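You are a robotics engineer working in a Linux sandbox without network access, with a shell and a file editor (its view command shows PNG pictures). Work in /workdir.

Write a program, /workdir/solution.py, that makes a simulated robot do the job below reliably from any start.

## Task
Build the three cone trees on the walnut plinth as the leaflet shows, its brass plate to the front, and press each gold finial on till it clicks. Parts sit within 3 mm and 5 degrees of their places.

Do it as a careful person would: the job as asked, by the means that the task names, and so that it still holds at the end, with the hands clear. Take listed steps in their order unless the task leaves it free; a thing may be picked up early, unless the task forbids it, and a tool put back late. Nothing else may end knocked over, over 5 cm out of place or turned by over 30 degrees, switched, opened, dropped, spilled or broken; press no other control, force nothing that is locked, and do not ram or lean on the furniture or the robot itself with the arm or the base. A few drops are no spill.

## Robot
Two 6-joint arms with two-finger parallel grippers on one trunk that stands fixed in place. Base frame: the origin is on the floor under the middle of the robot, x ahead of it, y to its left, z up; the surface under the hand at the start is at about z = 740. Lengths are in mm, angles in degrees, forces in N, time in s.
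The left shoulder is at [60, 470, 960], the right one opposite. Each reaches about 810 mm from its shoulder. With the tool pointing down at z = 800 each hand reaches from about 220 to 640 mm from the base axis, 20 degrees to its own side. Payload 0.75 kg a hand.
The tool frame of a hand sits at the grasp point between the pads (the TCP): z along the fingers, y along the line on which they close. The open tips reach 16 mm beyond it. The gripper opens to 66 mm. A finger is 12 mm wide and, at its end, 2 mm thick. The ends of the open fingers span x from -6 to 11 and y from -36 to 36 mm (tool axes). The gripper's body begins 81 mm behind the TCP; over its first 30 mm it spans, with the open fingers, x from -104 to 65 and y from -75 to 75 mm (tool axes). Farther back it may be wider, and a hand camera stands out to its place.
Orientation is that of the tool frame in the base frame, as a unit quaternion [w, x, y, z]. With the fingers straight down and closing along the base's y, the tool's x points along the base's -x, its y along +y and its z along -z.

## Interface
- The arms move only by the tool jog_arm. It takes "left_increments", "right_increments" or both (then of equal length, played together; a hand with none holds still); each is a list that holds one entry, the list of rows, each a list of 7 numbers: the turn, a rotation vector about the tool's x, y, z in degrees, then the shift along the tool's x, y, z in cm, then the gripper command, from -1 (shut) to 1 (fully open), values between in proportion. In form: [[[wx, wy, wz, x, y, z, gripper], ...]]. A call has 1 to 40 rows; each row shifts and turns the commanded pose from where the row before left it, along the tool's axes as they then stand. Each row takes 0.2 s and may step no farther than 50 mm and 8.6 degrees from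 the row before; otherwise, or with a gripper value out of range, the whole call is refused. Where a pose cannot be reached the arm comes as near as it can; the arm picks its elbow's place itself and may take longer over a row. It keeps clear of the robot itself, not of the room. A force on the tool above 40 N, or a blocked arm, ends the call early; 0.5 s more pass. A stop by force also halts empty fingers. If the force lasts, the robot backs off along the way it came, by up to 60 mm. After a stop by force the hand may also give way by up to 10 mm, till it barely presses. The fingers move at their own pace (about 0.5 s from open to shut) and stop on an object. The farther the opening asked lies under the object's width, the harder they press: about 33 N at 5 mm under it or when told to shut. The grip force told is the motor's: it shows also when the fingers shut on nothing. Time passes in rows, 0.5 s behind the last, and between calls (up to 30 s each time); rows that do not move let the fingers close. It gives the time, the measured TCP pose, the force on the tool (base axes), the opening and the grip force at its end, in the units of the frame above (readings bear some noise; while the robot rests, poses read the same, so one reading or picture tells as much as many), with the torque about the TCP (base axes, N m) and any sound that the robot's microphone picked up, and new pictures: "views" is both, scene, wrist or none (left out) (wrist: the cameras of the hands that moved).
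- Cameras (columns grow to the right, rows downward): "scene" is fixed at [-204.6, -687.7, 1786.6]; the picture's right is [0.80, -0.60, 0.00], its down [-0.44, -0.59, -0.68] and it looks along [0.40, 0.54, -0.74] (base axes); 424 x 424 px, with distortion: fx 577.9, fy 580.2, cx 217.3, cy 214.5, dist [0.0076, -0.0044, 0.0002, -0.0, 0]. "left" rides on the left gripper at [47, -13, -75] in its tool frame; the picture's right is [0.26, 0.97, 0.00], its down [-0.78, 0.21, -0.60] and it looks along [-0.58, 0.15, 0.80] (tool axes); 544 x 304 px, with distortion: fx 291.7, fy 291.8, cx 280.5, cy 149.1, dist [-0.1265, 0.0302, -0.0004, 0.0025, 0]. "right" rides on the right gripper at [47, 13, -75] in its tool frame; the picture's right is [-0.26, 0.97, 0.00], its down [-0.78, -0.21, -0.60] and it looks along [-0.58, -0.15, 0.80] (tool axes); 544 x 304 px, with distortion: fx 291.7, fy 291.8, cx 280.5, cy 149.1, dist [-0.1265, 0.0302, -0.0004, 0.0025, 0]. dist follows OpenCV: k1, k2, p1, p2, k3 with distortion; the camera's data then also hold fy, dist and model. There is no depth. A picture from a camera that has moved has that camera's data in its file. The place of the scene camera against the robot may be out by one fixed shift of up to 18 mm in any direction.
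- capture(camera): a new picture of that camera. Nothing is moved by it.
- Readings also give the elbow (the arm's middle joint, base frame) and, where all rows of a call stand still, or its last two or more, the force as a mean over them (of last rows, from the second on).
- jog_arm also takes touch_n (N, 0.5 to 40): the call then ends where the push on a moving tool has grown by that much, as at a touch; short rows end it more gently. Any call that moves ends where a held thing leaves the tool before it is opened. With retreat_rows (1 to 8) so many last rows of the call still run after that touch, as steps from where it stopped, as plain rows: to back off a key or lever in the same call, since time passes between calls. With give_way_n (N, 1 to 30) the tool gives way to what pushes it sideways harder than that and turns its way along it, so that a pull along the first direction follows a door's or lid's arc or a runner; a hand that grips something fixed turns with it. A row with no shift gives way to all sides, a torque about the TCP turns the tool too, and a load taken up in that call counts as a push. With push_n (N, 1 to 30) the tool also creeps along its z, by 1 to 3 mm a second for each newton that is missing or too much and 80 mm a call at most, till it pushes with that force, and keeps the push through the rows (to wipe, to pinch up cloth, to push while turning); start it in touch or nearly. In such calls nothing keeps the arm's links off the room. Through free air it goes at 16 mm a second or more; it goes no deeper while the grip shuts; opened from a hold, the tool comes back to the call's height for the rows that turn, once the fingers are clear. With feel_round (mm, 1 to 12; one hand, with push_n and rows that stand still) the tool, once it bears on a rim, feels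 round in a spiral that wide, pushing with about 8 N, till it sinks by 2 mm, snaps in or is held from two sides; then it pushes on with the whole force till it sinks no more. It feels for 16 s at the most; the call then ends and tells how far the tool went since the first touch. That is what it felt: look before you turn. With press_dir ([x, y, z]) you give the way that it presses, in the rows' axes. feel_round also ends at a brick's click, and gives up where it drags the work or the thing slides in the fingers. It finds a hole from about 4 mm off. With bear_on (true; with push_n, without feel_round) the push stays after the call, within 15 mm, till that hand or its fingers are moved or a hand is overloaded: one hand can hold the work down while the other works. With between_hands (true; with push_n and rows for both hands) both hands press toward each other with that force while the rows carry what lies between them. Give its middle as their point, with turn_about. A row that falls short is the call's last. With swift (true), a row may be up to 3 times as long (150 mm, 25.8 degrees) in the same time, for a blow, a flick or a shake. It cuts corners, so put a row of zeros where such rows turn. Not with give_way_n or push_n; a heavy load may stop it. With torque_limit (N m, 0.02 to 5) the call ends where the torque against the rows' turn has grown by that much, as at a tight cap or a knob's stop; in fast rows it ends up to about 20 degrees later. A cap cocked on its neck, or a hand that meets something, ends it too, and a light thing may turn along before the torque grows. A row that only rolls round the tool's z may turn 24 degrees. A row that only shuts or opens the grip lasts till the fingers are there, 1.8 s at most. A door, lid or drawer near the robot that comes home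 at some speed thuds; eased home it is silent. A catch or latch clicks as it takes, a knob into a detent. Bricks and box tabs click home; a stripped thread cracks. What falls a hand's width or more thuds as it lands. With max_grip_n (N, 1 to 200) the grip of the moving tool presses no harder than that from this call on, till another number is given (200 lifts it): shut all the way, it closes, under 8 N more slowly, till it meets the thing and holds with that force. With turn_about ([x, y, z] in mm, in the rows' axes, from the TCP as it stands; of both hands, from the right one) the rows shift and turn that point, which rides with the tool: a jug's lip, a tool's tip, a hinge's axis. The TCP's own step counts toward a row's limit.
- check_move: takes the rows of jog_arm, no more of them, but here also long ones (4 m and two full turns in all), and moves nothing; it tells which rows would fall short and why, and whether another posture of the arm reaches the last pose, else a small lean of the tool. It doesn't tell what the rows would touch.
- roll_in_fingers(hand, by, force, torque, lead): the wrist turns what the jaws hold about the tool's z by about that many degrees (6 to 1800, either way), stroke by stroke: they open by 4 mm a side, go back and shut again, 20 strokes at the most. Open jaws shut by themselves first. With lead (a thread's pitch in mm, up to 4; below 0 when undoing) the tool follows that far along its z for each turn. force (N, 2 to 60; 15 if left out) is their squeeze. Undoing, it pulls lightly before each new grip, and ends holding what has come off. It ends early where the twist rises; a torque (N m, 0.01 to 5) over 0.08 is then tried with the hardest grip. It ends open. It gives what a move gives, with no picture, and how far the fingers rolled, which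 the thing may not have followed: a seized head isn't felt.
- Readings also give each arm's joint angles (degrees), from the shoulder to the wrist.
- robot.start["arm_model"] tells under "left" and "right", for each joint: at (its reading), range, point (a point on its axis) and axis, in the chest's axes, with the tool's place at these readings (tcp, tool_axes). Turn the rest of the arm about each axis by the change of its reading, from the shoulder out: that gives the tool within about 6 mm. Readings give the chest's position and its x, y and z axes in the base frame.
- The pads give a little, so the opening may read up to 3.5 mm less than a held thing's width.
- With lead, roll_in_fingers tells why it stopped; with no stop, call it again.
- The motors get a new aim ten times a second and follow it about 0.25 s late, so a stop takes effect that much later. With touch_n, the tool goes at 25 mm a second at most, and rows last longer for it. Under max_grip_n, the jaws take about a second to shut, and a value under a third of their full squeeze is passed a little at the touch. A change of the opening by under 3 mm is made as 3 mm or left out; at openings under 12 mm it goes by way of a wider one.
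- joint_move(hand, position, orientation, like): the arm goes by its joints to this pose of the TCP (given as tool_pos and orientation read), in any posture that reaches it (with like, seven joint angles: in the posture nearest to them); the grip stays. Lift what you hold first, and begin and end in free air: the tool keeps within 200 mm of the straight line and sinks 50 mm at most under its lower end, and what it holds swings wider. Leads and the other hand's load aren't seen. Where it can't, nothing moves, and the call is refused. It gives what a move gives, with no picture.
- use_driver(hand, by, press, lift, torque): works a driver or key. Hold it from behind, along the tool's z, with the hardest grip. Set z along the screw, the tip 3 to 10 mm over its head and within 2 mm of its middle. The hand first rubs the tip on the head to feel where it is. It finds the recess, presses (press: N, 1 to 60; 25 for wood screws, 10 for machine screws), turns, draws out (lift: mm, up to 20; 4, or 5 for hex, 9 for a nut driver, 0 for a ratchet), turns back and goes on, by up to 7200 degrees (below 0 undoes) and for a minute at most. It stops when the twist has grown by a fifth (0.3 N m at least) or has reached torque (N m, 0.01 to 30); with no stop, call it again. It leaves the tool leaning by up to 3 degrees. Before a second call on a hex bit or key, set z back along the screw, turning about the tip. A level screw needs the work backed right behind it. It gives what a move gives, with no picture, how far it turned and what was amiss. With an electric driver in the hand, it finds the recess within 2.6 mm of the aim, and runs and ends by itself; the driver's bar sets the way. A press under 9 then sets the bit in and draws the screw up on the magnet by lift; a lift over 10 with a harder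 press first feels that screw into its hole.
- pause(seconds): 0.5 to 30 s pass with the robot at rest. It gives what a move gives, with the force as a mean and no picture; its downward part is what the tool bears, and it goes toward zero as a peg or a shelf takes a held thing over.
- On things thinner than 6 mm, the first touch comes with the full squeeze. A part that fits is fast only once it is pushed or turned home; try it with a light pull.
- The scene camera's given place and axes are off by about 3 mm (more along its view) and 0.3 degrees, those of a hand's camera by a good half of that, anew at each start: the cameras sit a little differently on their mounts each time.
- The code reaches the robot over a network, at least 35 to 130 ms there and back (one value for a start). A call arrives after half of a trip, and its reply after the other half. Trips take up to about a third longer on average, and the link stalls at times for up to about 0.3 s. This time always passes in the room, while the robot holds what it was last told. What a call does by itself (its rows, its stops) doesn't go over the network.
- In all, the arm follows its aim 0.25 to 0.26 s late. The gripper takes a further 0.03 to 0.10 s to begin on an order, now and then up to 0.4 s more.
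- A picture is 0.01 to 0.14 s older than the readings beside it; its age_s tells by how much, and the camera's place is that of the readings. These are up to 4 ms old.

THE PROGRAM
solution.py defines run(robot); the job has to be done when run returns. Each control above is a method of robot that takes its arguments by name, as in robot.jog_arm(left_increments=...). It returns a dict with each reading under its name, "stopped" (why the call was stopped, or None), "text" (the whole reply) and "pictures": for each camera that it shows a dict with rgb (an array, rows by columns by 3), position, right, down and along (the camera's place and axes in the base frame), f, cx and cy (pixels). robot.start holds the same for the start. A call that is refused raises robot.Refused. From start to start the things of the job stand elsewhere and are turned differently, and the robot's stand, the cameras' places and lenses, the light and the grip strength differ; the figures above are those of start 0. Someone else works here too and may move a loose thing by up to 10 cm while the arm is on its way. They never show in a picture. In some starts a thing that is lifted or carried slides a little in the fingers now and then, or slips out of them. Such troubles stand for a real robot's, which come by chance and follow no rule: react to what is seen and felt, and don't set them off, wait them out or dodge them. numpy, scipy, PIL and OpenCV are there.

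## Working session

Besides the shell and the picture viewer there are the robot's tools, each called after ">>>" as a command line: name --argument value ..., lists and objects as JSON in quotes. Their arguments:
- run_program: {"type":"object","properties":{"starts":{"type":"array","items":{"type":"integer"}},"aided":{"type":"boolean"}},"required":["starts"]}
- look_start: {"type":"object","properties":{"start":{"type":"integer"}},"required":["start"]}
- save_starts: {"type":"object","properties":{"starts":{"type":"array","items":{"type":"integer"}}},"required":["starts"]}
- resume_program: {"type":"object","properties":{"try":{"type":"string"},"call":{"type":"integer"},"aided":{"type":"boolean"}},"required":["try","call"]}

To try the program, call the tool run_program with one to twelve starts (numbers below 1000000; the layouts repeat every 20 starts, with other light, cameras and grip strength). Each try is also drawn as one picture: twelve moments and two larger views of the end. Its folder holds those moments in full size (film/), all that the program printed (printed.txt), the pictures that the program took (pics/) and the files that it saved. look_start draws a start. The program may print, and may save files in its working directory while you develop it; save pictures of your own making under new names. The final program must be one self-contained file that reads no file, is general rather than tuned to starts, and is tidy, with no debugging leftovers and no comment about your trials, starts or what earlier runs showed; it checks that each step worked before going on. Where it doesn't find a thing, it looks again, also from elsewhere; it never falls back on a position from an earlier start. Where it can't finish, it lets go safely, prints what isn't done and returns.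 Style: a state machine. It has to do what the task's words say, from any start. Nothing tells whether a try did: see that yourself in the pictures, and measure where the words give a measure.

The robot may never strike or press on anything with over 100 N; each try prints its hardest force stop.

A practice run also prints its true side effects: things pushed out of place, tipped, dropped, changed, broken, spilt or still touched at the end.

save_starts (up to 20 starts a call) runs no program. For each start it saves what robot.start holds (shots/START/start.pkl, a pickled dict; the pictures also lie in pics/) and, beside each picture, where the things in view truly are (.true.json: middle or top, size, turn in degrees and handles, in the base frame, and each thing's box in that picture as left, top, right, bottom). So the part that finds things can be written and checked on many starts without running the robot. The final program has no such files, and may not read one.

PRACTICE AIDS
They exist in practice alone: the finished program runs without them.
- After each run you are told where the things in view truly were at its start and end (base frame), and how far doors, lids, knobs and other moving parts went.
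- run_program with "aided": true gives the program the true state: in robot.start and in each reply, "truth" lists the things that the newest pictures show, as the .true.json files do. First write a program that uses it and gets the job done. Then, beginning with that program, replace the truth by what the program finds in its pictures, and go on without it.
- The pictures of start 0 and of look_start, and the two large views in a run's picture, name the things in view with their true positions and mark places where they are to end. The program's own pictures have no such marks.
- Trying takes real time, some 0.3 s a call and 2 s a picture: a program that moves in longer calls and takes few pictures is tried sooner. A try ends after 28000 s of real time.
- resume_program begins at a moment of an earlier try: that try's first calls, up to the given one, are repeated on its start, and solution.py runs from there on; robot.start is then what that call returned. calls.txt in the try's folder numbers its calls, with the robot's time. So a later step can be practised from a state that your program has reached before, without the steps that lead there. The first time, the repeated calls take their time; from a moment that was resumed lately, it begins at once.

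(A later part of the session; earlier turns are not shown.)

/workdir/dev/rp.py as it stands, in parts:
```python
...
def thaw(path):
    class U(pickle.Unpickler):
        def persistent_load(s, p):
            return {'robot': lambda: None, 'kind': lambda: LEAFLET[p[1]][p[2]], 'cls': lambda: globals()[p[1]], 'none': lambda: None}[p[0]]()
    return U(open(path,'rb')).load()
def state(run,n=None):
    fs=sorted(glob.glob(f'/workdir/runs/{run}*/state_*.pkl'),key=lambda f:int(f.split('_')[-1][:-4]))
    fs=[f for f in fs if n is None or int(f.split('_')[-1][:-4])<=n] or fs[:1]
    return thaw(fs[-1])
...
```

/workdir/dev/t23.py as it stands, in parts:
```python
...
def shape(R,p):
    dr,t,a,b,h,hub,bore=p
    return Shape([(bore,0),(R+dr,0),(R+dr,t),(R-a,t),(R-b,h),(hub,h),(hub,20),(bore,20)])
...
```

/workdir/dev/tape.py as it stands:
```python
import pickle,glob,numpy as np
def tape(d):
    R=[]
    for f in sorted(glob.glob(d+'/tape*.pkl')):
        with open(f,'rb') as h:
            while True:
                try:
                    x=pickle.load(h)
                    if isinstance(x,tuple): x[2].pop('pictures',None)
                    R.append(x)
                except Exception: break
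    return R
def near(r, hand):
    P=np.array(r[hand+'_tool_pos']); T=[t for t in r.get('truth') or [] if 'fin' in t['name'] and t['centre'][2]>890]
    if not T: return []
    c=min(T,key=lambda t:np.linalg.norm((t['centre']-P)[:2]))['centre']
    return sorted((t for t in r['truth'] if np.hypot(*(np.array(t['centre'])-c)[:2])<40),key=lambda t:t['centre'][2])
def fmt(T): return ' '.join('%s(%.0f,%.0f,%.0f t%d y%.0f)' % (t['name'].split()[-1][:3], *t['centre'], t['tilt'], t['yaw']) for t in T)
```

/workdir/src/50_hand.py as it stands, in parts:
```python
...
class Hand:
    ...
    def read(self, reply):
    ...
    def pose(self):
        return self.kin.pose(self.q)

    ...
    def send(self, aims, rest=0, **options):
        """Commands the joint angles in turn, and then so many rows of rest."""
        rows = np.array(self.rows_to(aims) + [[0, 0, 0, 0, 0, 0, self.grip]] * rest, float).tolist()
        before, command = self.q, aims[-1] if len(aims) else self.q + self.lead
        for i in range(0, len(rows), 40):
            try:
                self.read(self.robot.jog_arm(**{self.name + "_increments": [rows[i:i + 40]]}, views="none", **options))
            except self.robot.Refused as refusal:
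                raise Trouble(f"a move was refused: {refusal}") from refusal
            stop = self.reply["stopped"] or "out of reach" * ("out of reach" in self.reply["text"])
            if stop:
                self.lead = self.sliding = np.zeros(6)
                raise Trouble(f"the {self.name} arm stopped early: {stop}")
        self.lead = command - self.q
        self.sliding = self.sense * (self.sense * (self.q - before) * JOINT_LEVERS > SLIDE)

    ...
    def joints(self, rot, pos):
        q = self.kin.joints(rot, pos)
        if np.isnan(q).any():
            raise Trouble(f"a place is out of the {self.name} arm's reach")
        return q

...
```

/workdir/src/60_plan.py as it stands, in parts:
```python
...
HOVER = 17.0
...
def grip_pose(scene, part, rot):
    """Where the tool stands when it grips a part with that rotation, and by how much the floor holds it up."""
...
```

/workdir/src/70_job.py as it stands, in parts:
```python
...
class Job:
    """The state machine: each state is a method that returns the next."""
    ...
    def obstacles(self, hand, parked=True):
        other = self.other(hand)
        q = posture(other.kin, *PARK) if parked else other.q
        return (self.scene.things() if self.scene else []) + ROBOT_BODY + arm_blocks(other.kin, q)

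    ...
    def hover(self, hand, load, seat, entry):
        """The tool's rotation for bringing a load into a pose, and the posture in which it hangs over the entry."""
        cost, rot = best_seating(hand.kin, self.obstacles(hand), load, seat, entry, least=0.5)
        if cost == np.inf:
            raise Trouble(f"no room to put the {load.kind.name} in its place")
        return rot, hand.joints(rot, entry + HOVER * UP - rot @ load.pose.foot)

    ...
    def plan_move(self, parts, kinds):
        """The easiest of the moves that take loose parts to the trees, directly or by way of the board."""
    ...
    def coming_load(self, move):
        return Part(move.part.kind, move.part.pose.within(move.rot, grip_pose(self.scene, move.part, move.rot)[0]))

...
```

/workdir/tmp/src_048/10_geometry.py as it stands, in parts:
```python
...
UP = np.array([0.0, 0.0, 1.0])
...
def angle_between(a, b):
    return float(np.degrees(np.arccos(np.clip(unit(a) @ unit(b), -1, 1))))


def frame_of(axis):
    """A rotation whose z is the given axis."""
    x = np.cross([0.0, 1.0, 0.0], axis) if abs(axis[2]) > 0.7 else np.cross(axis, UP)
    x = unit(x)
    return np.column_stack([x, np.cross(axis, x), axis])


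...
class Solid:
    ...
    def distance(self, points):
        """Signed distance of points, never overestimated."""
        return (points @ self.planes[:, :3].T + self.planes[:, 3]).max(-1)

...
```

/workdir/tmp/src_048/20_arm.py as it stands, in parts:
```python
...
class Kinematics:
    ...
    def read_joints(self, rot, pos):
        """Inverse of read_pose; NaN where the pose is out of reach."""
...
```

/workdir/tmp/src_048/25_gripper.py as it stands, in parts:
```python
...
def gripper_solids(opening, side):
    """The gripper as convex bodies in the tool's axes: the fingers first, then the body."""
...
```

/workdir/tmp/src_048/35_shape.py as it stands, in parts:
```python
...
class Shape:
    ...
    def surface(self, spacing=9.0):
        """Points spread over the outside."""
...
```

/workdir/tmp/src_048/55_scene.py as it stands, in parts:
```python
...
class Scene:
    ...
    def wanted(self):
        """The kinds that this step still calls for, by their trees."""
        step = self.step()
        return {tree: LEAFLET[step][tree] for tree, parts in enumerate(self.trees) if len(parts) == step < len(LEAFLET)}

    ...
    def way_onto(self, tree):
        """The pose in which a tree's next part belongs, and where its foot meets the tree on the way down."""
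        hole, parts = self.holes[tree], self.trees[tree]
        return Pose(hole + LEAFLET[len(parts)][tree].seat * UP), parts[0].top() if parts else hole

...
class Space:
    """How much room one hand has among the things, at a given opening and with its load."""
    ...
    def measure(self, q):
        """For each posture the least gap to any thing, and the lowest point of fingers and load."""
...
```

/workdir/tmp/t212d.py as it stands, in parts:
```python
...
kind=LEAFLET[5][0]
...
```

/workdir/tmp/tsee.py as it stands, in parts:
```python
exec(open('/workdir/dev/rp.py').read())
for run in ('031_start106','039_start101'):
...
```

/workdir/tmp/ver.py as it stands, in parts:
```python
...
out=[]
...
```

```bash
cd /workdir && cat dev/rp.py | head -40; sed -n 1,120p src/55_scene.py
```

```text
exec(open('/workdir/dev/lib.py').read())
import io
def thaw(path):
    class U(pickle.Unpickler):
        def persistent_load(s, p):
            return {'robot': lambda: None, 'kind': lambda: LEAFLET[p[1]][p[2]], 'cls': lambda: globals()[p[1]], 'none': lambda: None}[p[0]]()
    return U(open(path,'rb')).load()
def state(run,n=None):
    fs=sorted(glob.glob(f'/workdir/runs/{run}*/state_*.pkl'),key=lambda f:int(f.split('_')[-1][:-4]))
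    fs=[f for f in fs if n is None or int(f.split('_')[-1][:-4])<=n] or fs[:1]
    return thaw(fs[-1])
def hview(T,S,n):
    name,a,r=T[n]; h=a['camera']; kin=S['hands'][h=='right'].kin
    return HandView(r['pictures'][h],kin,next(x[2][h+'_opening'] for x in T[n:0:-1] if h+'_opening' in x[2]))
def kind_of(name): return next(k for st in LEAFLET for k in st if k.name.startswith(name))
def overlay(V,shape,pose,half=None,out=460,edges=True):
    pts=visible_edges(V,shape,pose,5)[0] if edges else []
    return crop(V,pose.at(shape.height/2),half or max(shape.radius,shape.height/2)*1.3,pts,out)
def save(ims,cols,path='/workdir/tmp/a.png'):
    h=max(i.shape[0] for i in ims); w=max(i.shape[1] for i in ims); rows=(len(ims)+cols-1)//cols
    S=np.zeros((rows*h,cols*w,3),'u1')
    for k,i in enumerate(ims): S[k//cols*h:k//cols*h+i.shape[0],k%cols*w:k%cols*w+i.shape[1]]=i
    cv2.imwrite(path,S[...,::-1])
_T={}
def tape_of(run):
    if run not in _T:
        if len(_T)>1: _T.pop(next(iter(_T)))
        _T[run]=tape(run)
    return _T[run]
def fits(run):
    f=open(glob.glob(f'/workdir/runs/{run}*/fits.pkl')[0],'rb'); out=[]
    try:
        while 1: out.append(dict(pickle.load(f),run=run))
    except EOFError: pass
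    return out
def fviews(F):
    T=tape_of(F['run']); out=[]
    for n,rot,eye,screens,tool in F['views']:
        name,a,r=T[n]; V=View(r['pictures'][a['camera']]); V.rot,V.eye,V.tool=rot,eye,tool
        V.screens=[(a,b,[Solid(x) for x in c]) for a,b,c in screens]; out.append(V)


# ----------------------------------------------------------------------------- the work place

ROBOT_BODY = [Block((0, 0, 810), (352, 1400, 50)), Block((60, 470, 900), (130, 130, 220)),
              Block((60, -470, 900), (130, 130, 220))]


# How far the rod's tip stands out of a cone that is right down, and how high other parts may sit.
PROTRUSION = 12.5
MOST_HEIGHT = {"rod": 4.0, "spool": 4.0, "disc": 4.0, "cone": 1.6, "collar": 6.0, "finial": 4.5}


def measured(shape, guess, views, spread):
    """The pose of a shape that has to be there, pivoted at its top."""
    pose, support = fit_pose(shape, guess, views, spread, shape.height)
    if support < 0.3:
        raise Trouble("the tree was not seen")
    return pose


def tenon_in(cone, views):
    """The pose of the rod's tip that stands out of a cone, and how well the pictures bear it out."""
    guess = Pose(cone.top() + (PROTRUSION - TENON_LENGTH) * UP)
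    return fit_pose(TENON, guess, views, (0.9, 0.9, 1.5, 0.5, 0.5, 0), TENON_LENGTH)


def collar_on(cone, views):
    """The pose of a collar on a cone, by the step in whiteness at its upper rim, and that step's share of the white."""
    heights = np.arange(-54.0, -8)
    points = cone.top() + (10.5 - cone.kind.taper * heights)[:, None, None] * RING + heights[:, None, None] * UP
    whites, counts = np.zeros(len(heights)), np.zeros(len(heights))
    for view in views:
        seen = view.sees(points) & (RING @ unit((view.eye - cone.top()) * [1, 1, 0]) > 0.5)
        whites += (sample(view.light, view.project(points)).min(-1) * seen).sum(1)
        counts += seen.sum(1)
    whites, counts = (np.convolve(sums, np.ones(10), "valid") for sums in (whites, counts))
    bands, enough = whites / np.maximum(counts, 1), counts > 30
    steps = (bands[:-10] - bands[10:]) * enough[:-10] * enough[10:]
    rim = steps.argmax()
    return Pose(cone.top() + (heights[rim + 10] - COLLAR.height) * UP), steps[rim] / (bands[rim] + 0.01)


def tree_fits(plan, hole, kinds):
    """For each part of a tree, its pose in a survey's pictures and how well they bear it out."""
    fits = []
    for kind in kinds:
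        guess = Pose(hole + kind.seat * UP)
        views = nearest_views(plan.views, guess.at(kind.grip), 8)
        if kind.role == "collar":
            fits.append(collar_on(Part(kinds[CONE_STEP], fits[CONE_STEP][0]), views))
        else:
            fits.append(fit_pose(kind.shape, guess, views, (2.2, 2.2, 0.5, 0.2, 0.2, 0), kind.shape.height))
    return fits


class Scene:
    """What is known of the table: the plinth with its trees, the loose parts and what else stands there."""

    def __init__(self, holes, plan):
        self.trees = [[], [], []]
        self.clicked = set()
        self.place_plinth(np.array(holes[:3]) * [1, 1, 0] + PLINTH_TOP * UP)
        self.take_stock(plan)

    def place_plinth(self, holes):
        self.holes, across = holes, unit(holes[2] - holes[0])
        self.plinth = Block(holes[1] - 14 * UP, (98, 328, 28), np.column_stack([np.cross(across, UP), across, UP]))
        for hole, parts in zip(holes, self.trees):
            for part in parts:
                part.pose = Pose(hole + part.kind.seat * UP)

    def see_trees(self, plan):
        """Finds the plinth afresh, strikes off top parts that are gone, and measures what has play on finished trees."""
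        self.place_plinth(find_plinth(plan, self.plinth))
        for tree, parts in enumerate(self.trees):
            fits = tree_fits(plan, self.holes[tree], [step[tree] for step in LEAFLET[:len(parts) + 1]])
            while parts and max(support for _, support in fits[len(parts) - 1:]) < 0.24:
                parts.pop()
                self.clicked.discard(tree)
            if len(parts) == len(LEAFLET):
                for step in CONE_STEP, FINIAL_STEP:
                    parts[step].pose = fits[step][0]

    def askew(self, limit):
        """The parts, with their trees, that stand farther than that off their holes."""
        return [(tree, part) for tree, parts in enumerate(self.trees) for part in parts
                if np.linalg.norm((part.middle() - self.holes[tree])[:2]) > limit]

    def things(self):
        return [self.plinth, self.rack, self.leaflet] + self.loose + [part for tree in self.trees for part in tree]

    def floor_at(self, points):
        """The height of the table, board or plinth under some points."""
        over_board, over_plinth = (block.beyond(points)[..., :2].max(-1) < 0 for block in (self.board, self.plinth))
        return np.where(over_plinth, PLINTH_TOP, np.where(over_board, BOARD_TOP, TABLE_TOP))

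    def step(self):
        """The leaflet's step that is under way."""
        return min(len(parts) for parts in self.trees)

    def wanted(self):
        """The kinds that this step still calls for, by their trees."""
        step = self.step()
        return {tree: LEAFLET[step][tree] for tree, parts in enumerate(self.trees) if len(parts) == step < len(LEAFLET)}

    def missing(self, role, held=None):
        """The kinds of that role whose parts are not held, built in or known to lie somewhere."""
        kinds = [kind for step in LEAFLET for kind in step if kind.role == role]
        for part in self.things() + [held]:
            same = [kind for kind in kinds if isinstance(part, Part) and kind.name == part.kind.name]
            if same:
                kinds.remove(same[0])
        return kinds

    def take_stock(self, plan, held=None):
        """Finds the loose parts afresh."""
        self.board = find_board(plan)
        self.rack = find_rack(plan, self.plinth)
        self.leaflet = find_leaflet(plan, self.rack)
```

```bash
cd /workdir && sed -n 195,290p src/55_scene.py; cat dev/lib.py | head -30; grep -n "class Part" -A45 src/37_parts.py | sed -n 10,50p
```

```text
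    for thing in things:
        low, high = thing.bounds()
        near = np.flatnonzero((z < high[2] + FAR) & (y > low[1] - FAR) & (y < high[1] + FAR))
        near = near[(x[near] > low[0] - FAR) & (x[near] < high[0] + FAR)]
        if len(near):
            gap[near] = np.minimum(gap[near], thing.distance(flat[near]))
    return gap.reshape(points.shape[:-1])


def arm_blocks(kin, q):
    """Boxes round an arm's hand and forearm."""
    elbow, wrist, fore, _ = kin.chain(q)
    rot, pos = kin.pose(q)
    return [Block(pos + rot @ [-22, 0, -115], (180, 150, 264), rot), Block((elbow + wrist) / 2, (100, 100, 400), fore)]


class Space:
    """How much room one hand has among the things, at a given opening and with its load."""

    def __init__(self, kin, things, opening, load=None):
        self.kin, self.things = kin, things
        self.fingers, self.body = gripper_points(round(opening), kin.side)
        if load is not None:
            self.fingers = np.vstack([self.fingers, load.surface()])

    def measure(self, q):
        """For each posture the least gap to any thing, and the lowest point of fingers and load."""
        rot, pos = self.kin.pose(q)
        elbow, wrist, _, _ = self.kin.chain(q)
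        fingers, body = (points @ np.swapaxes(rot, 1, 2) + pos[:, None] for points in (self.fingers, self.body))
        forearm = wrist[:, None] + np.linspace(0, 0.8, 7)[:, None] * (elbow - wrist)[:, None]
        forearm = (forearm[:, :, None] + 45 * np.vstack([np.eye(3), -np.eye(3)])).reshape(len(q), -1, 3)
        gap = gaps(np.concatenate([fingers, body, forearm], 1), self.things).min(1)
        return np.minimum(gap, body[..., 2].min(1) - BOARD_TOP), fingers[..., 2].min(1)

    def room(self, q):
        gap, lowest = self.measure(q)
        return np.minimum(gap, lowest - BOARD_TOP)

    def along(self, rots, places, floor=BOARD_TOP + 1):
        """For ways of tool poses (way, pose), the joint angles and each way's least gap; -1 if barred."""
        q = self.kin.joints(rots, places)
        fine = ((q > JOINT_LOW + 3) & (q < JOINT_HIGH - 3)).all((1, 2))
        least = np.full(len(q), -1.0)
        if fine.any():
            gap, lowest = (v.reshape(-1, q.shape[1]).min(1) for v in self.measure(q[fine].reshape(-1, 6)))
            least[fine] = np.where(lowest > floor, gap, -1)
        return q, least

    def route(self, start, goal, margin):
        """Corners of a free way in joint space, or None."""
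        ends = np.array([start, goal])
        rots, places = self.kin.pose(ends)
        slack = np.minimum(self.room(ends), margin) - 1.5
        nodes = [ends, self.high_postures()]
        for rot, pos in zip(rots, places):
            inward = unit((self.kin.shoulder - pos) * [1, 1, 0])
            shifts = [up * UP + back * way for up in (0, 50, 110, 190, 270) for way in (-rot[:, 2], inward)
                      for back in (0, 60, 140)]
            nodes.append(self.kin.joints(rot, pos + np.unique(shifts, axis=0)))
        nodes = np.vstack(nodes)
        nodes = np.vstack([ends, nodes[2:][~np.isnan(nodes[2:]).any(1)]])

        def free(q):
            reach = np.linalg.norm(self.kin.pose(q)[1][:, None] - places, axis=-1)
            return self.room(q) >= np.minimum((slack + 0.1 * reach).min(1), margin)

        nodes = nodes[free(nodes) | (np.arange(len(nodes)) < 2)]
        cost = np.linalg.norm((nodes[:, None] - nodes) * JOINT_LEVERS, axis=-1) + 25
        checked = set()
        for _ in range(250):
            before = dijkstra(cost, indices=1, return_predecessors=True)[1]
            if before[0] < 0:
                return None
            path = [0]
            while path[-1] != 1:
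                path.append(before[path[-1]])
            for a, b in zip(path, path[1:]):
                if (a, b) not in checked:
                    t = np.linspace(0, 1, int(cost[a, b] / 12) + 2)[1:-1, None]
                    if not free(nodes[a] + t * (nodes[b] - nodes[a])).all():
                        cost[a, b] = cost[b, a] = 0
                        break
                    checked.add((a, b))
            else:
                return nodes[path[1:]]
        return None

    def high_postures(self):
        azimuth, lean, x, y, z = np.random.default_rng(0).uniform(
            (-30, -10, 230, -480, 1000), (100, 50, 500, 60, 1150), (90, 5)).T
        side = self.kin.side
        return self.kin.joints(attitude(side * azimuth, lean), np.column_stack([x, side * y, z]))
import pickle,glob,sys,time
sys.path.insert(0,'/workdir'); sys.path.insert(0,'/workdir/dev')
for f in sorted(glob.glob('/workdir/src/*.py')): exec(compile(open(f).read(),f,'exec'))
from tools_m import sheet
np.set_printoptions(precision=2,suppress=True,linewidth=170)
STARTS=(21,23,27,28,29,33,35,38)
def survey(st): return pickle.load(open(f'/workdir/runs/017_start{st}/out.pkl','rb'))
def truths(L):
    T=[]
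    for h,r in L:
        for t in r['truth']:
            if not any(t['name']==u['name'] and np.linalg.norm(np.subtract(t['centre'],u['centre']))<5 for u in T): T.append(t)
    return T
def crop(V,P,half,pts,out=460,gain=True,cols=None):
    c=V.project(np.array(P,float)); s=V.focal[0]/((np.array(P)-V.eye)@V.rot)[2]; w=half*s; z=out/(2*w)
    M=np.array([[z,0,out/2-z*c[0]],[0,z,out/2-z*c[1]]]); im=cv2.warpAffine(V.rgb,M,(out,out),flags=cv2.INTER_CUBIC)
    if gain: im=np.clip((im/max(np.percentile(im,97),1))**.8*235,0,255).astype('u1')
    for k,p in enumerate(V.project(pts) if len(pts) else []):
        u=M@[*p,1]
        if abs(u).max()<5000: cv2.circle(im,(int(u[0]*8),int(u[1]*8)),8,(0,255,255) if cols is None else cols[k],-1,cv2.LINE_AA,3)
    return im
def nominal_mounts():
    from tools_m import load
    out={}
    for h in ('left','right'):
        Rs=[];ps=[]
        for i in range(20):
            s=load(i); w,x,y,z=s[h+'_orientation']; R=Rotation.from_quat([x,y,z,w]).as_matrix(); V=View(s['pictures'][h]); Rs.append(R.T@V.rot); ps.append(R.T@(V.eye-s[h+'_tool_pos']))
        out[h]=(Rotation.from_matrix(Rs).mean().as_matrix(),np.mean(ps,0))
    return out
101-
102-    def top(self):
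103-        return self.pose.at(self.kind.shape.height)
104-
105-    def surface(self):
106-        return self.kind.shape.surface() @ frame_of(self.pose.axis).T + self.pose.foot
107-
108-    def bounds(self):
109-        ends = np.array([self.pose.foot, self.top()])
110-        girth = self.kind.shape.radius * np.sqrt(np.maximum(1 - self.pose.axis ** 2, 0))
111-        return ends.min(0) - girth, ends.max(0) + girth
112-
113-    def distance(self, points):
114-        offsets = points - self.pose.foot
115-        height = offsets @ self.pose.axis
116-        radius = np.sqrt(np.maximum((offsets ** 2).sum(-1) - height ** 2, 0))
117-        return self.kind.shape.distance(radius, height)
118-
119-
120-class Block:
121-    """A box that the hands keep away from."""
122-
123-    def __init__(self, middle, size, rot=np.eye(3)):
124-        self.middle, self.half, self.rot = np.array(middle, float), np.array(size) / 2, rot
125-
126-    def bounds(self):
127-        reach = np.abs(self.rot) @ self.half
128-        return self.middle - reach, self.middle + reach
129-
130-    def beyond(self, points):
131-        """How far points lie outside each pair of faces."""
132-        return np.abs((points - self.middle) @ self.rot) - self.half
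133-
134-    def distance(self, points):
135-        return np.linalg.norm(np.maximum(self.beyond(points), 0), axis=-1)
```

```bash
cd /workdir && python3 - <<'E'
exec(open('dev/rp.py').read())
import tape as tp
T=tp.tape('runs/051_start123'); S=state('051_start123',157); kin=S['hands'][1].kin; sc=S['scene']
rod=sc.trees[1][0]; print(rod.pose.foot,rod.top(), kin.cal)
def q_of(r,h='right'):
    w,x,y,z=r[h+'_orientation']; return kin.read_joints(Rotation.from_quat([x,y,z,w]).as_matrix(),np.array(r[h+'_tool_pos'],float))
for n in (122,131,147,150,153,154,155,156):
    r=T[n][2]; q=q_of(r); rot,pos=kin.pose(q)
    t=[t for t in r['truth'] if t['name']=='long rod'][0]; c=np.array(t['centre'])+[5.5,0,0]
    top=c+[0,0,96]
    sp=Space(kin,[rod],32)
    pts=(np.linspace(top,top-[0,0,100],21)-pos)@rot
    d=[s.distance(pts).min()-5 for s in gripper_solids(32,1)]
    print(n,q,'lean %.0f'%angle_between(-rot[:,2],UP),'top in tool',(top-pos)@rot,'orig',(rod.top()-pos)@rot,'gap model',sp.measure(q[None])[0],np.array(d))
rot,pos=kin.pose(q_of(T[155][2]))
for b in range(0,70,5):
    p=pos-b*rot[:,2]; q=kin.joints(rot,p)
    pts=(np.linspace(rod.top(),rod.top()-[0,0,100],21)-p)@rot
    print(b,Space(kin,[rod],32).measure(q[None])[0],pts[0],min(s.distance(pts).min()-4 for s in gripper_solids(32,1)))
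E
```

```text
[461.43  -9.73 752.16] [462.39 -10.36 943.66] [ 0.24  0.   -0.28 -0.56 -1.42  4.04 -0.23  0.52  1.66  0.08  0.2  -0.04 -0.07 -0.04 -0.77 -0.03 -0.09  0.26]
122 [54.38 58.34 43.83 -0.43 45.36 -2.64] lean 34 top in tool [  11.89  -60.14 -132.98] orig [  11.39  -61.88 -132.23] gap model [5.] [76.6  15.78 67.14 13.83  3.1  39.14 33.14 57.14 18.16]
131 [54.53 59.31 45.58 -0.46 41.38 -3.06] lean 35 top in tool [   1.98  -61.77 -147.73] orig [   1.52  -63.52 -146.98] gap model [6.5] [78.6  16.68 68.41 16.38  2.84 40.42 34.7  58.41 15.87]
147 [54.6  59.45 46.15 -0.44 41.29 -3.05] lean 35 top in tool [  -1.64  -62.53 -150.96] orig [  -2.11  -64.27 -150.22] gap model [5.5] [79.64 15.48 69.2  14.96  1.6  41.2  35.44 59.2  16.25]
150 [54.42 60.74 45.86  0.04 40.17 -3.55] lean 35 top in tool [  -7.97  -61.77 -160.79] orig [  -7.95  -62.71 -160.38] gap model [6.] [80.18 23.61 68.75 14.47  2.37 40.75 34.76 58.75 15.33]
153 [54.46 61.22 45.99 -0.42 39.05 -3.14] lean 35 top in tool [ -12.71  -61.69 -163.58] orig [ -10.89  -62.98 -164.45] gap model [6.5] [80.1  26.92 68.34 13.23  1.42 40.34 34.55 58.34 15.42]
154 [54.48 61.19 46.15 -0.44 38.92 -3.11] lean 35 top in tool [ -13.2   -61.88 -163.85] orig [ -11.39  -63.17 -164.71] gap model [6.] [80.32 27.18 68.53 12.74  1.68 40.53 34.74 58.53 15.6 ]
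155 [54.42 61.2  46.13  0.04 38.97 -3.88] lean 35 top in tool [ -12.85  -61.5  -164.16] orig [ -11.02  -62.77 -165.03] gap model [6.5] [79.98 27.46 68.16 13.04  1.97 40.16 34.36 58.16 15.3 ]
156 [54.48 47.54 63.62 -0.18 35.62 -3.89] lean 35 top in tool [   6.44  -64.89 -119.86] orig [ -14.01  -62.97 -105.28] gap model [1.5] [79.43 14.37 71.19 14.51 -5.69 43.26 37.89 61.19 20.46]
0 [6.5] [ -11.02  -62.77 -165.03] 3.837885644341924
5 [4.] [ -11.02  -62.77 -160.03] 2.334252020993052
10 [2.] [ -11.02  -62.77 -155.03] -0.5482920597906507
15 [1.] [ -11.02  -62.77 -150.03] -2.9912760827184997
20 [1.] [ -11.02  -62.77 -145.03] -3.905856946248747
25 [1.] [ -11.02  -62.77 -140.03] -6.313380221358081
30 [1.] [ -11.02  -62.77 -135.03] -9.195924302141758
35 [1.] [ -11.02  -62.77 -130.03] -10.735018673309256
40 [1.] [ -11.02  -62.77 -125.03] -12.0784683829255
45 [1.5] [ -11.02  -62.77 -120.03] -14.961012463709197
50 [1.5] [ -11.02  -62.77 -115.03] -16.346944469607095
55 [1.6] [ -11.02  -62.77 -110.03] -16.329912097329014
60 [1.] [ -11.02  -62.77 -105.03] -15.606657872569826
65 [1.5] [ -11.02  -62.77 -100.03] -16.222503854490554
```

```bash
cd /workdir && cat src/35_shape.py | sed -n 1,60p; sed -n 1,24p src/37_parts.py; sed -n 35,75p src/37_parts.py; grep -n "class Solid" -A28 src/10_geometry.py
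```

```text
# ----------------------------------------------------------------------------- turned shapes

FAR = 30.0


class Shape:
    """A part turned about its z axis. The profile (radius, height) runs anticlockwise.

    Its smooth corners show only as outlines, its ragged ones give no edge to go by."""

    GRID = 0.25

    def __init__(self, profile, smooth=(), ragged=()):
        self.profile = np.array(profile, float)
        self.smooth, self.ragged = set(smooth), set(ragged)
        self.radius, self.height = self.profile.max(0)
        step = np.roll(self.profile, -1, 0) - self.profile
        self.normals = unit(np.column_stack([step[:, 1], -step[:, 0]]))
        cells = np.ceil(np.array([self.radius, self.height]) / self.GRID).astype(int) + 5
        mask = np.zeros(cells[::-1], np.uint8)
        cv2.fillPoly(mask, [np.round(self.profile / self.GRID + [0, 2]).astype(np.int32)], 1)
        self.filled = cv2.erode(mask, np.ones((3, 3), np.uint8)) > 0
        self.outline = self.profile[1:-1]
        solid = np.vstack([[0, 0], self.outline, [0, self.height]])
        mask = np.ones((2 * int(self.height + 2 * FAR), 2 * int(self.radius + FAR)), np.uint8)
        cv2.fillPoly(mask, [np.round(2 * (solid + [0, FAR])).astype(np.int32)], 0)
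        self.gaps = cv2.distanceTransform(mask, cv2.DIST_L2, 5) / 2

    def distance(self, radius, height):
        """How far points lie outside the shape with its bore filled in, up to FAR."""
        rows, cols = self.gaps.shape
        return self.gaps[np.clip(2 * (height + FAR) + 0.5, 0, rows - 1).astype(int),
                         np.minimum(2 * radius + 0.5, cols - 1).astype(int)]

    def surface(self, spacing=9.0):
        """Points spread over the outside."""
        points = []
        for (r, z), (r2, z2) in zip(self.outline, np.vstack([self.outline[1:], [0, self.height]])):
            for t in np.arange(0, 1, spacing / max(np.hypot(r2 - r, z2 - z), spacing)):
                radius = r + t * (r2 - r)
                around = heading(np.linspace(0, 360, int(7 * radius / spacing) + 3, endpoint=False))
                points.append(radius * around + (z + t * (z2 - z)) * UP)
        return np.vstack(points + [self.height * UP])

    def unhidden(self, points, eye):
        """Which points of its surface the shape itself leaves in sight."""
        steps = np.arange(0.7, min(2.5 * self.radius + 15, 90), 0.9)
        walk = points[:, None] + unit(eye - points)[:, None] * steps[:, None]
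        rows, cols = self.filled.shape
        r = np.minimum(np.hypot(walk[..., 0], walk[..., 1]) / self.GRID + 0.5, cols - 1).astype(int)
        z = np.clip(walk[..., 2] / self.GRID + 2.5, 0, rows - 1).astype(int)
        return ~self.filled[z, r].any(1)

    def edges(self, eye, spacing):
        """Points and tangents of the rims and outlines seen from the eye."""
        reach, bearing = np.hypot(eye[0], eye[1]) + 1e-9, np.degrees(np.arctan2(eye[1], eye[0]))
        points, tangents = [], []
        count = len(self.profile)


# ----------------------------------------------------------------------------- the parts

TENON_LENGTH = 11.2


def rod_shape(length):
    shoulder = length - TENON_LENGTH
    return Shape([(0, 0), (3.7, 0), (4.95, 1.3), (4.95, shoulder - 0.9), (4.05, shoulder), (2.95, shoulder),
                  (2.95, length - 1.2), (1.7, length), (0, length)], smooth=(1, 2, 4, 6))


def disc_shape(radius):
    return Shape([(5.5, 0), (radius, 0), (radius, 3.2), (radius - 6.5, 3.2), (radius - 6.5, 8), (11, 8), (11, 20),
                  (5.5, 20)])


def cone_shape(radius, height):
    return Shape([(radius - 2, 0), (radius, 0), (8.4, height + 0.9), (6.5, height + 0.9)])


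SPOOL = Shape([(5.5, 0.8), (16.8, 0), (16.8, 3.1), (15, 4.8), (15, 29.8), (16.8, 31.5), (16.8, 34.6), (5.5, 33.7)])
COLLAR = Shape([(21.2, 3.2), (22, 3.2), (25.3, 7), (22, 17), (18, 19)], ragged=(2, 3))
@dataclasses.dataclass(eq=False)
class Kind:
    """What a part looks like, how it is held and how high above the plinth its foot belongs."""

    name: str
    role: str
    shape: Shape
    rings: tuple
    seat: float
    grip: float
    depth: float
    width: float
    opening: float
    force: float
    taper: float = 0.0

    def lying(self, spot, azimuth):
        """The pose of such a part on its side, with its middle over a spot on the floor."""
        axis = unit(heading(azimuth) - self.taper * UP)
        foot = spot - self.shape.height / 2 * axis * [1, 1, 0]
        return Pose(foot + self.shape.radius / np.hypot(1, self.taper) * UP, axis)


def rod(name, length):
    return Kind(name, "rod", rod_shape(length), (), -22.0, max(44, length - 132), 7, 9.9, 32, 200)


def disc(name, radius):
    return Kind(name, "disc", disc_shape(radius), ((radius, 3), (11, 20), (5.3, 20)), 34.0, 19.5, 9, 22, 42, 200)


def cone(name, radius, height):
    rings = ((radius, 3), (8.5, height), (6.5, height))
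    return Kind(name, "cone", cone_shape(radius, height), rings, 37.2, height - 22, 8, 31.5, 52, 19, 0.235)


def collar(cone_height):
    return Kind("collar", "collar", COLLAR, ((19, 20), (25, 3)), cone_height - 21.3, 12, 9, 50.5, 66, 25)


def finial(cone_height):
73:class Solid:
74-    """A convex body, given by its corners."""
75-
76-    def __init__(self, corners):
77-        hull = ConvexHull(np.asarray(corners, float))
78-        self.corners = hull.points[hull.vertices]
79-        self.planes = np.unique(np.round(hull.equations, 5), axis=0)
80-
81-    def distance(self, points):
82-        """Signed distance of points, never overestimated."""
83-        return (points @ self.planes[:, :3].T + self.planes[:, 3]).max(-1)
84-
85-    def blocks(self, eye, points, grow=0.0):
86-        """Which of the sight lines from eye to the points pass through the body."""
87-        start = self.planes[:, :3] @ eye + self.planes[:, 3] - grow
88-        rate = (points - eye) @ self.planes[:, :3].T
89-        t = -start / np.where(np.abs(rate) < 1e-9, 1e-9, rate)
90-        enter = np.where(rate < 0, t, 0.0).max(-1)
91-        leave = np.where(rate >= 0, t, 1.0).min(-1)
92-        return np.maximum(enter, 0.0) < np.minimum(leave, 1.0)
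93-
94-
95-def box(xs, ys, zs):
96-    return np.array([[x, y, z] for x in xs for y in ys for z in zs], float)
```

```bash
cd /workdir
cat > dev/knocks.py <<'E'
import sys,glob; sys.path.insert(0,'/workdir/dev')
from tape import *
for d in sorted(sum((glob.glob('/workdir/runs/%s*'%a) for a in sys.argv[1:]),[])):
    T=tape(d); last=None; out=[]
    for n,x in enumerate(T):
        if not isinstance(x,tuple) or x[0]!='jog_arm': 
            if isinstance(x,tuple): last=x[2].get('truth')
            continue
        r=x[2]; now=r.get('truth') or []; h='right' if 'right_increments' in x[1] else 'left'; P=np.array(r[h+'_tool_pos'])
        if last and len(last)==len(now):
            for a,b in zip(last,now):
                if a['name']!=b['name']: continue
                m=np.linalg.norm(np.subtract(a['centre'],b['centre']))
                if m>2.3 and np.hypot(*(np.array(b['centre'])-P)[:2])>60: out.append('%d%s(%d rows) %s %.0f'%(n,h[0],len(x[1][h+'_increments'][0]),b['name'],m))
        last=now
    print(d[-14:],len(T),'; '.join(out[:14]))
E
python3 dev/knocks.py 047 050 051
```

```text
s/047_start120 997 
s/047_start121 1128 
s/047_start122 912 
s/047_start123 953 490l(2 rows) medium rod 4; 490l(2 rows) medium disc 4
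s/047_start124 895 
s/047_start125 919 
s/047_start126 875 
s/047_start127 1011 
s/047_start128 1135 
s/047_start129 1071 
s/047_start130 1009 
s/047_start132 911 
s/050_start104 384 
s/050_start125 420 
s/050_start128 490 393r(3 rows) long rod 3; 393r(3 rows) gold finial 3
s/050_start129 452 165r(21 rows) paisley tree cone 63
s/050_start203 313 88r(13 rows) wooden spool 67; 132r(2 rows) long rod 4
s/050_start215 455 
/050_start5002 335 
050_start91210 337 
s/051_start104 336 
s/051_start123 1031 156r(7 rows) long rod 27; 158r(19 rows) medium rod 16; 158r(19 rows) long rod 13; 214r(14 rows) medium rod 13; 214r(14 rows) long rod 14; 266r(22 rows) medium rod 12; 266r(22 rows) long rod 8; 536r(21 rows) medium rod 19; 536r(21 rows) long rod 17; 861r(23 rows) medium rod 10; 861r(23 rows) long rod 9
s/051_start128 620 
s/051_start129 419 
s/051_start203 372 
s/051_start215 369 122l(5 rows) long rod 4
```

```bash
cd /workdir && cat > dev/plancheck.py <<'E'
# replans every saved state; prints exact clearance to rods along pick and seating ways
exec(open('/workdir/dev/rp.py').read())
def exact(kin,things,opening,rot,places):
    rods=[t for t in things if isinstance(t,Part) and t.kind.role=='rod']
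    if not rods: return 99
    pts=np.vstack([t.kind.shape.surface(3.0)@frame_of(t.pose.axis).T+t.pose.foot for t in rods])
    P=(pts-places[:,None])@rot
    return min(s.distance(P).min() for s in gripper_solids(round(opening),kin.side))
def check(path):
    j=Job.__new__(Job); j.__dict__.update(thaw(path)); j.move=j.hold=None; j.__dict__.setdefault('doubted',[])
    sc=j.scene; kinds=sc.wanted()
    if not kinds: return
    role=next(iter(kinds.values())).role; parts=[p for p in sc.loose if p.kind.role==role]
    if not parts: return
    t=time.process_time()
    try:
        m=j.plan_move(parts,kinds); things=[x for x in j.obstacles(m.hand) if x is not m.part]
        place=grip_pose(sc,m.part,m.rot)[0]
        way=np.vstack([place-np.linspace(0,65,14)[:,None]*m.rot[:,2],place+np.linspace(0,45,8)[:,None]*UP])
        e1=exact(m.hand.kin,things,m.opening,m.rot,way); e2=99; q=np.zeros(6); cost=0
        if m.tree is not None:
            load=j.coming_load(m); sc.loose.remove(m.part); seat,entry=sc.way_onto(m.tree); rot,q=j.hover(m.hand,load,seat,entry)
            pl=np.linspace(entry+HOVER*UP,seat.foot,30)-rot@load.pose.foot
            e2=min(exact(m.hand.kin,things,load.kind.width,rot,pl),exact(m.hand.kin,things,load.kind.opening,rot,pl[-1]-np.linspace(0,65,14)[:,None]*rot[:,2]))
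        return '%s %s ->%s lean %.0f pick %.1f seat %.1f q %s t %.1f'%(m.hand.name[0],m.part.kind.name.replace(' ','_'),m.tree,angle_between(-m.rot[:,2],m.part.pose.axis),e1,e2,','.join('%.0f'%x for x in q),time.process_time()-t)
    except Trouble as e: return 'TROUBLE %s'%e
for d in sys.argv[1:]:
    for f in sorted(glob.glob(f'/workdir/runs/{d}/state_*.pkl'),key=lambda f:(f.rsplit('/',1)[0],int(f.split('_')[-1][:-4]))):
        r=check(f)
        if r: print(f.split('runs/')[1][:-4],r,flush=True)
E
ls -d runs/*/state_48.pkl runs/*/state_4[0-9].pkl 2>/dev/null | cut -d/ -f2 | sort -u | tr '\n' ' '; nproc
(time python3 dev/plancheck.py '047_start12[0-5]' > tmp/plan_a1.txt) 2>&1 | grep real &
python3 dev/plancheck.py '047_start12[6-9]' '047_start13*' > tmp/plan_a2.txt; wait
cat tmp/plan_a1.txt tmp/plan_a2.txt > tmp/plan_a.txt; wc -l tmp/plan_a.txt; awk '$8<6 || $10<6 || /TROUBLE/' tmp/plan_a.txt
```

```text
022_start23 022_start27 022_start29 023_start41 023_start42 023_start44 023_start45 023_start47 023_start49 024_start43 024_start48 024_start50 024_start51 024_start52 024_start56 025_start41 025_start42 025_start43 025_start44 025_start45 025_start48 025_start52 025_start56 026_start43 026_start45 026_start52 026_start61 026_start70 026_start76 027_start45 028_start102 028_start104 028_start116 031_start100 031_start106 031_start107 031_start108 031_start109 031_start111 031_start113 031_start114 034_start100 034_start106 036_start100 036_start114 037_start100 037_start109 037_start111 037_start114 038_start100 038_start102 038_start104 038_start76 039_start101 039_start103 039_start105 039_start112 039_start115 039_start117 039_start118 039_start119 043_start100 043_start101 043_start102 043_start103 043_start104 043_start105 043_start106 043_start107 043_start108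 043_start109 043_start208 043_start214 044_start100 044_start101 044_start103 044_start104 044_start106 044_start111 044_start114 044_start44 045_start103 045_start104 045_start105 045_start106 045_start111 045_start114 045_start118 045_start208 045_start210 045_start214 045_start44 046_start100 046_start101 046_start103 046_start104 046_start105 046_start106 046_start108 046_start111 046_start114 046_start208 046_start210 046_start214 047_start120 047_start121 047_start122 047_start123 047_start124 047_start125 047_start126 047_start127 047_start128 047_start129 047_start130 047_start132 050_start104 050_start125 050_start128 050_start129 050_start203 050_start215 050_start5002 050_start91210 051_start104 051_start123 051_start128 051_start129 051_start203 051_start215 2
real	2m13.426s
247 tmp/plan_a.txt
047_start120/state_208 r spool ->0 lean 25 pick 12.3 seat 4.0 q 43,10,100,22,52,-52 t 1.7
047_start120/state_256 l spool ->1 lean 35 pick 6.2 seat 2.7 q 66,23,76,-25,56,52 t 0.9
047_start120/state_313 l large_disc ->1 lean 35 pick 17.0 seat 5.4 q 66,24,77,-26,55,53 t 1.8
047_start120/state_360 l small_disc ->0 lean 35 pick 70.6 seat 5.7 q 69,46,47,-22,61,46 t 1.1
047_start120/state_463 l medium_disc ->2 lean 25 pick 101.0 seat 2.1 q 57,11,97,-15,51,41 t 0.6
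047_start120/state_520 l medium_disc ->2 lean 25 pick 101.1 seat 2.1 q 57,11,97,-15,51,41 t 0.6
047_start120/state_836 r finial ->0 lean 10 pick 119.8 seat 5.5 q 50,16,92,-0,62,8 t 1.3
047_start121/state_355 r spool ->0 lean 25 pick 3.7 seat 3.6 q 40,6,106,-15,53,46 t 0.6
047_start121/state_450 l large_disc ->1 lean 35 pick 130.3 seat 5.6 q 57,52,28,11,68,-25 t 0.9
047_start121/state_521 r small_disc ->0 lean 25 pick 41.7 seat 1.9 q 39,5,109,-13,49,39 t 0.8
047_start122/state_154 r spool ->0 lean 25 pick 28.3 seat 4.6 q 35,11,99,20,53,-51 t 2.1
047_start122/state_255 l spool ->1 lean 35 pick 42.3 seat 2.8 q 61,37,52,-16,63,39 t 0.8
047_start122/state_365 l medium_disc ->2 lean 25 pick 80.9 seat 2.0 q 50,22,80,3,55,5 t 1.1
047_start122/state_432 r small_disc ->0 lean 25 pick 40.7 seat 2.6 q 35,11,102,19,49,-44 t 0.8
047_start123/state_174 l spool ->1 lean 35 pick 11.4 seat 2.9 q 54,34,58,-16,57,28 t 1.3
047_start123/state_365 l large_disc ->1 lean 35 pick 42.1 seat 5.7 q 54,34,61,-16,55,29 t 1.2
047_start123/state_413 l medium_disc ->2 lean 25 pick 98.8 seat 1.5 q 44,22,80,-4,54,8 t 1.0
047_start123/state_638 r striped_cone ->2 lean 45 pick 16.9 seat 2.2 q 52,45,39,13,54,-22 t 0.6
047_start123/state_792 r finial ->1 lean 25 pick 125.9 seat 5.6 q 49,36,56,-0,65,-3 t 1.2
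047_start123/state_855 r finial ->0 lean 10 pick 177.4 seat 5.9 q 41,31,68,0,72,-4 t 0.5
047_start124/state_164 r spool ->0 lean 25 pick 48.9 seat 4.0 q 47,22,83,10,53,-30 t 1.9
047_start124/state_265 r spool ->1 lean 35 pick 27.8 seat 2.7 q 52,33,61,15,56,-31 t 0.7
047_start124/state_321 l large_disc ->1 lean 35 pick 113.2 seat 5.9 q 60,21,82,-30,51,55 t 1.4
047_start124/state_368 l small_disc ->0 lean 25 pick 113.9 seat 3.0 q 57,43,49,4,61,-10 t 1.0
047_start124/state_419 l medium_disc ->2 lean 25 pick 96.2 seat 2.2 q 51,11,97,-20,51,48 t 0.6
047_start124/state_599 r striped_cone ->2 lean 45 pick 93.3 seat 4.0 q 61,51,27,2,57,-6 t 0.6
047_start124/state_776 r finial ->0 lean 10 pick 145.1 seat 5.9 q 50,31,68,-0,71,-16 t 0.9
047_start125/state_153 l spool ->0 lean 25 pick 13.9 seat 4.1 q 66,42,48,-17,71,43 t 2.0
047_start125/state_254 r spool ->1 lean 35 pick 33.6 seat 2.3 q 70,37,54,-34,76,68 t 0.6
047_start125/state_311 l small_disc ->0 lean 18 pick 55.0 seat 1.2 q 61,43,47,1,71,-1 t 1.5
047_start125/state_404 l medium_disc ->2 lean 25 pick 99.5 seat 2.1 q 41,5,105,20,51,-49 t 0.5
047_start125/state_590 r striped_cone ->2 lean 45 pick 77.7 seat 3.6 q 62,41,45,8,51,-13 t 0.6
047_start125/state_736 r finial ->1 lean 18 pick 155.0 seat 5.6 q 60,38,51,-1,75,-0 t 1.4
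047_start126/state_119 r medium_rod ->2 lean 35 pick 5.9 seat 11.9 q 64,55,51,-28,49,51 t 0.3
047_start126/state_215 r spool ->1 lean 35 pick 35.6 seat 2.8 q 59,25,74,-22,54,41 t 1.1
047_start126/state_267 r spool ->0 lean 25 pick 3.4 seat 3.8 q 42,16,92,11,52,-27 t 0.5
047_start126/state_316 l large_disc ->1 lean 35 pick 40.6 seat 5.9 q 59,28,70,-19,56,45 t 1.6
047_start126/state_364 l medium_disc ->2 lean 25 pick 98.3 seat 1.2 q 45,15,91,6,50,-3 t 1.1
047_start126/state_787 r finial ->0 lean 10 pick 168.7 seat 5.5 q 45,24,79,-0,69,-6 t 0.5
047_start127/state_324 l spool ->0 lean 25 pick 34.5 seat 4.1 q 55,27,74,10,56,-10 t 0.7
047_start127/state_371 l small_disc ->0 lean 18 pick 50.0 seat 1.4 q 58,32,65,1,66,14 t 1.6
047_start127/state_493 l large_disc ->1 lean 35 pick 40.4 seat 5.5 q 59,9,100,-26,51,61 t 1.1
047_start127/state_543 l medium_disc ->2 lean 25 pick 42.1 seat 2.3 q 47,-1,112,-14,52,49 t 0.6
047_start128/state_164 r spool ->0 lean 25 pick 71.6 seat 4.3 q 58,11,100,-22,52,58 t 1.9
047_start128/state_286 l spool ->1 lean 35 pick 67.2 seat 2.5 q 67,24,77,-30,54,47 t 0.5
047_start128/state_445 l medium_disc ->2 lean 25 pick 99.4 seat 2.2 q 49,12,96,10,51,-37 t 1.0
047_start129/state_155 l spool ->0 lean 25 pick 62.6 seat 4.0 q 53,34,63,7,59,-14 t 1.7
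047_start129/state_312 l small_disc ->0 lean 18 pick 77.9 seat 1.8 q 55,39,54,-0,68,2 t 1.5
047_start129/state_386 l large_disc ->1 lean 35 pick 154.6 seat 5.7 q 57,15,91,-31,51,61 t 1.0
047_start129/state_434 l medium_disc ->2 lean 25 pick 90.0 seat 2.2 q 46,6,104,-20,51,51 t 0.5
047_start130/state_169 r spool ->0 lean 25 pick 60.2 seat 4.0 q 54,21,84,-15,52,32 t 1.3
047_start130/state_216 r spool ->1 lean 35 pick 26.8 seat 2.8 q 52,32,61,15,55,-29 t 1.0
047_start130/state_382 l small_disc ->0 lean 25 pick 117.9 seat 2.9 q 56,45,45,4,65,-11 t 1.0
047_start130/state_450 l medium_disc ->2 lean 25 pick 98.4 seat 1.9 q 38,11,97,17,51,-42 t 0.6
047_start130/state_620 r striped_cone ->2 lean 45 pick 83.2 seat 1.0 q 60,49,30,3,55,-4 t 0.6
047_start130/state_835 r finial ->2 lean 45 pick 185.6 seat 5.9 q 62,47,47,-4,41,5 t 0.5
047_start132/state_170 r spool ->0 lean 25 pick 34.4 seat 4.5 q 59,11,99,-24,53,54 t 2.3
047_start132/state_345 l large_disc ->1 lean 35 pick 54.3 seat 5.6 q 65,22,81,-25,49,47 t 1.7
047_start132/state_396 l small_disc ->0 lean 25 pick 22.0 seat 2.0 q 63,50,36,2,67,-4 t 1.1
047_start132/state_440 l medium_disc ->2 lean 25 pick 58.6 seat 2.0 q 58,11,98,-17,50,42 t 0.6
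```

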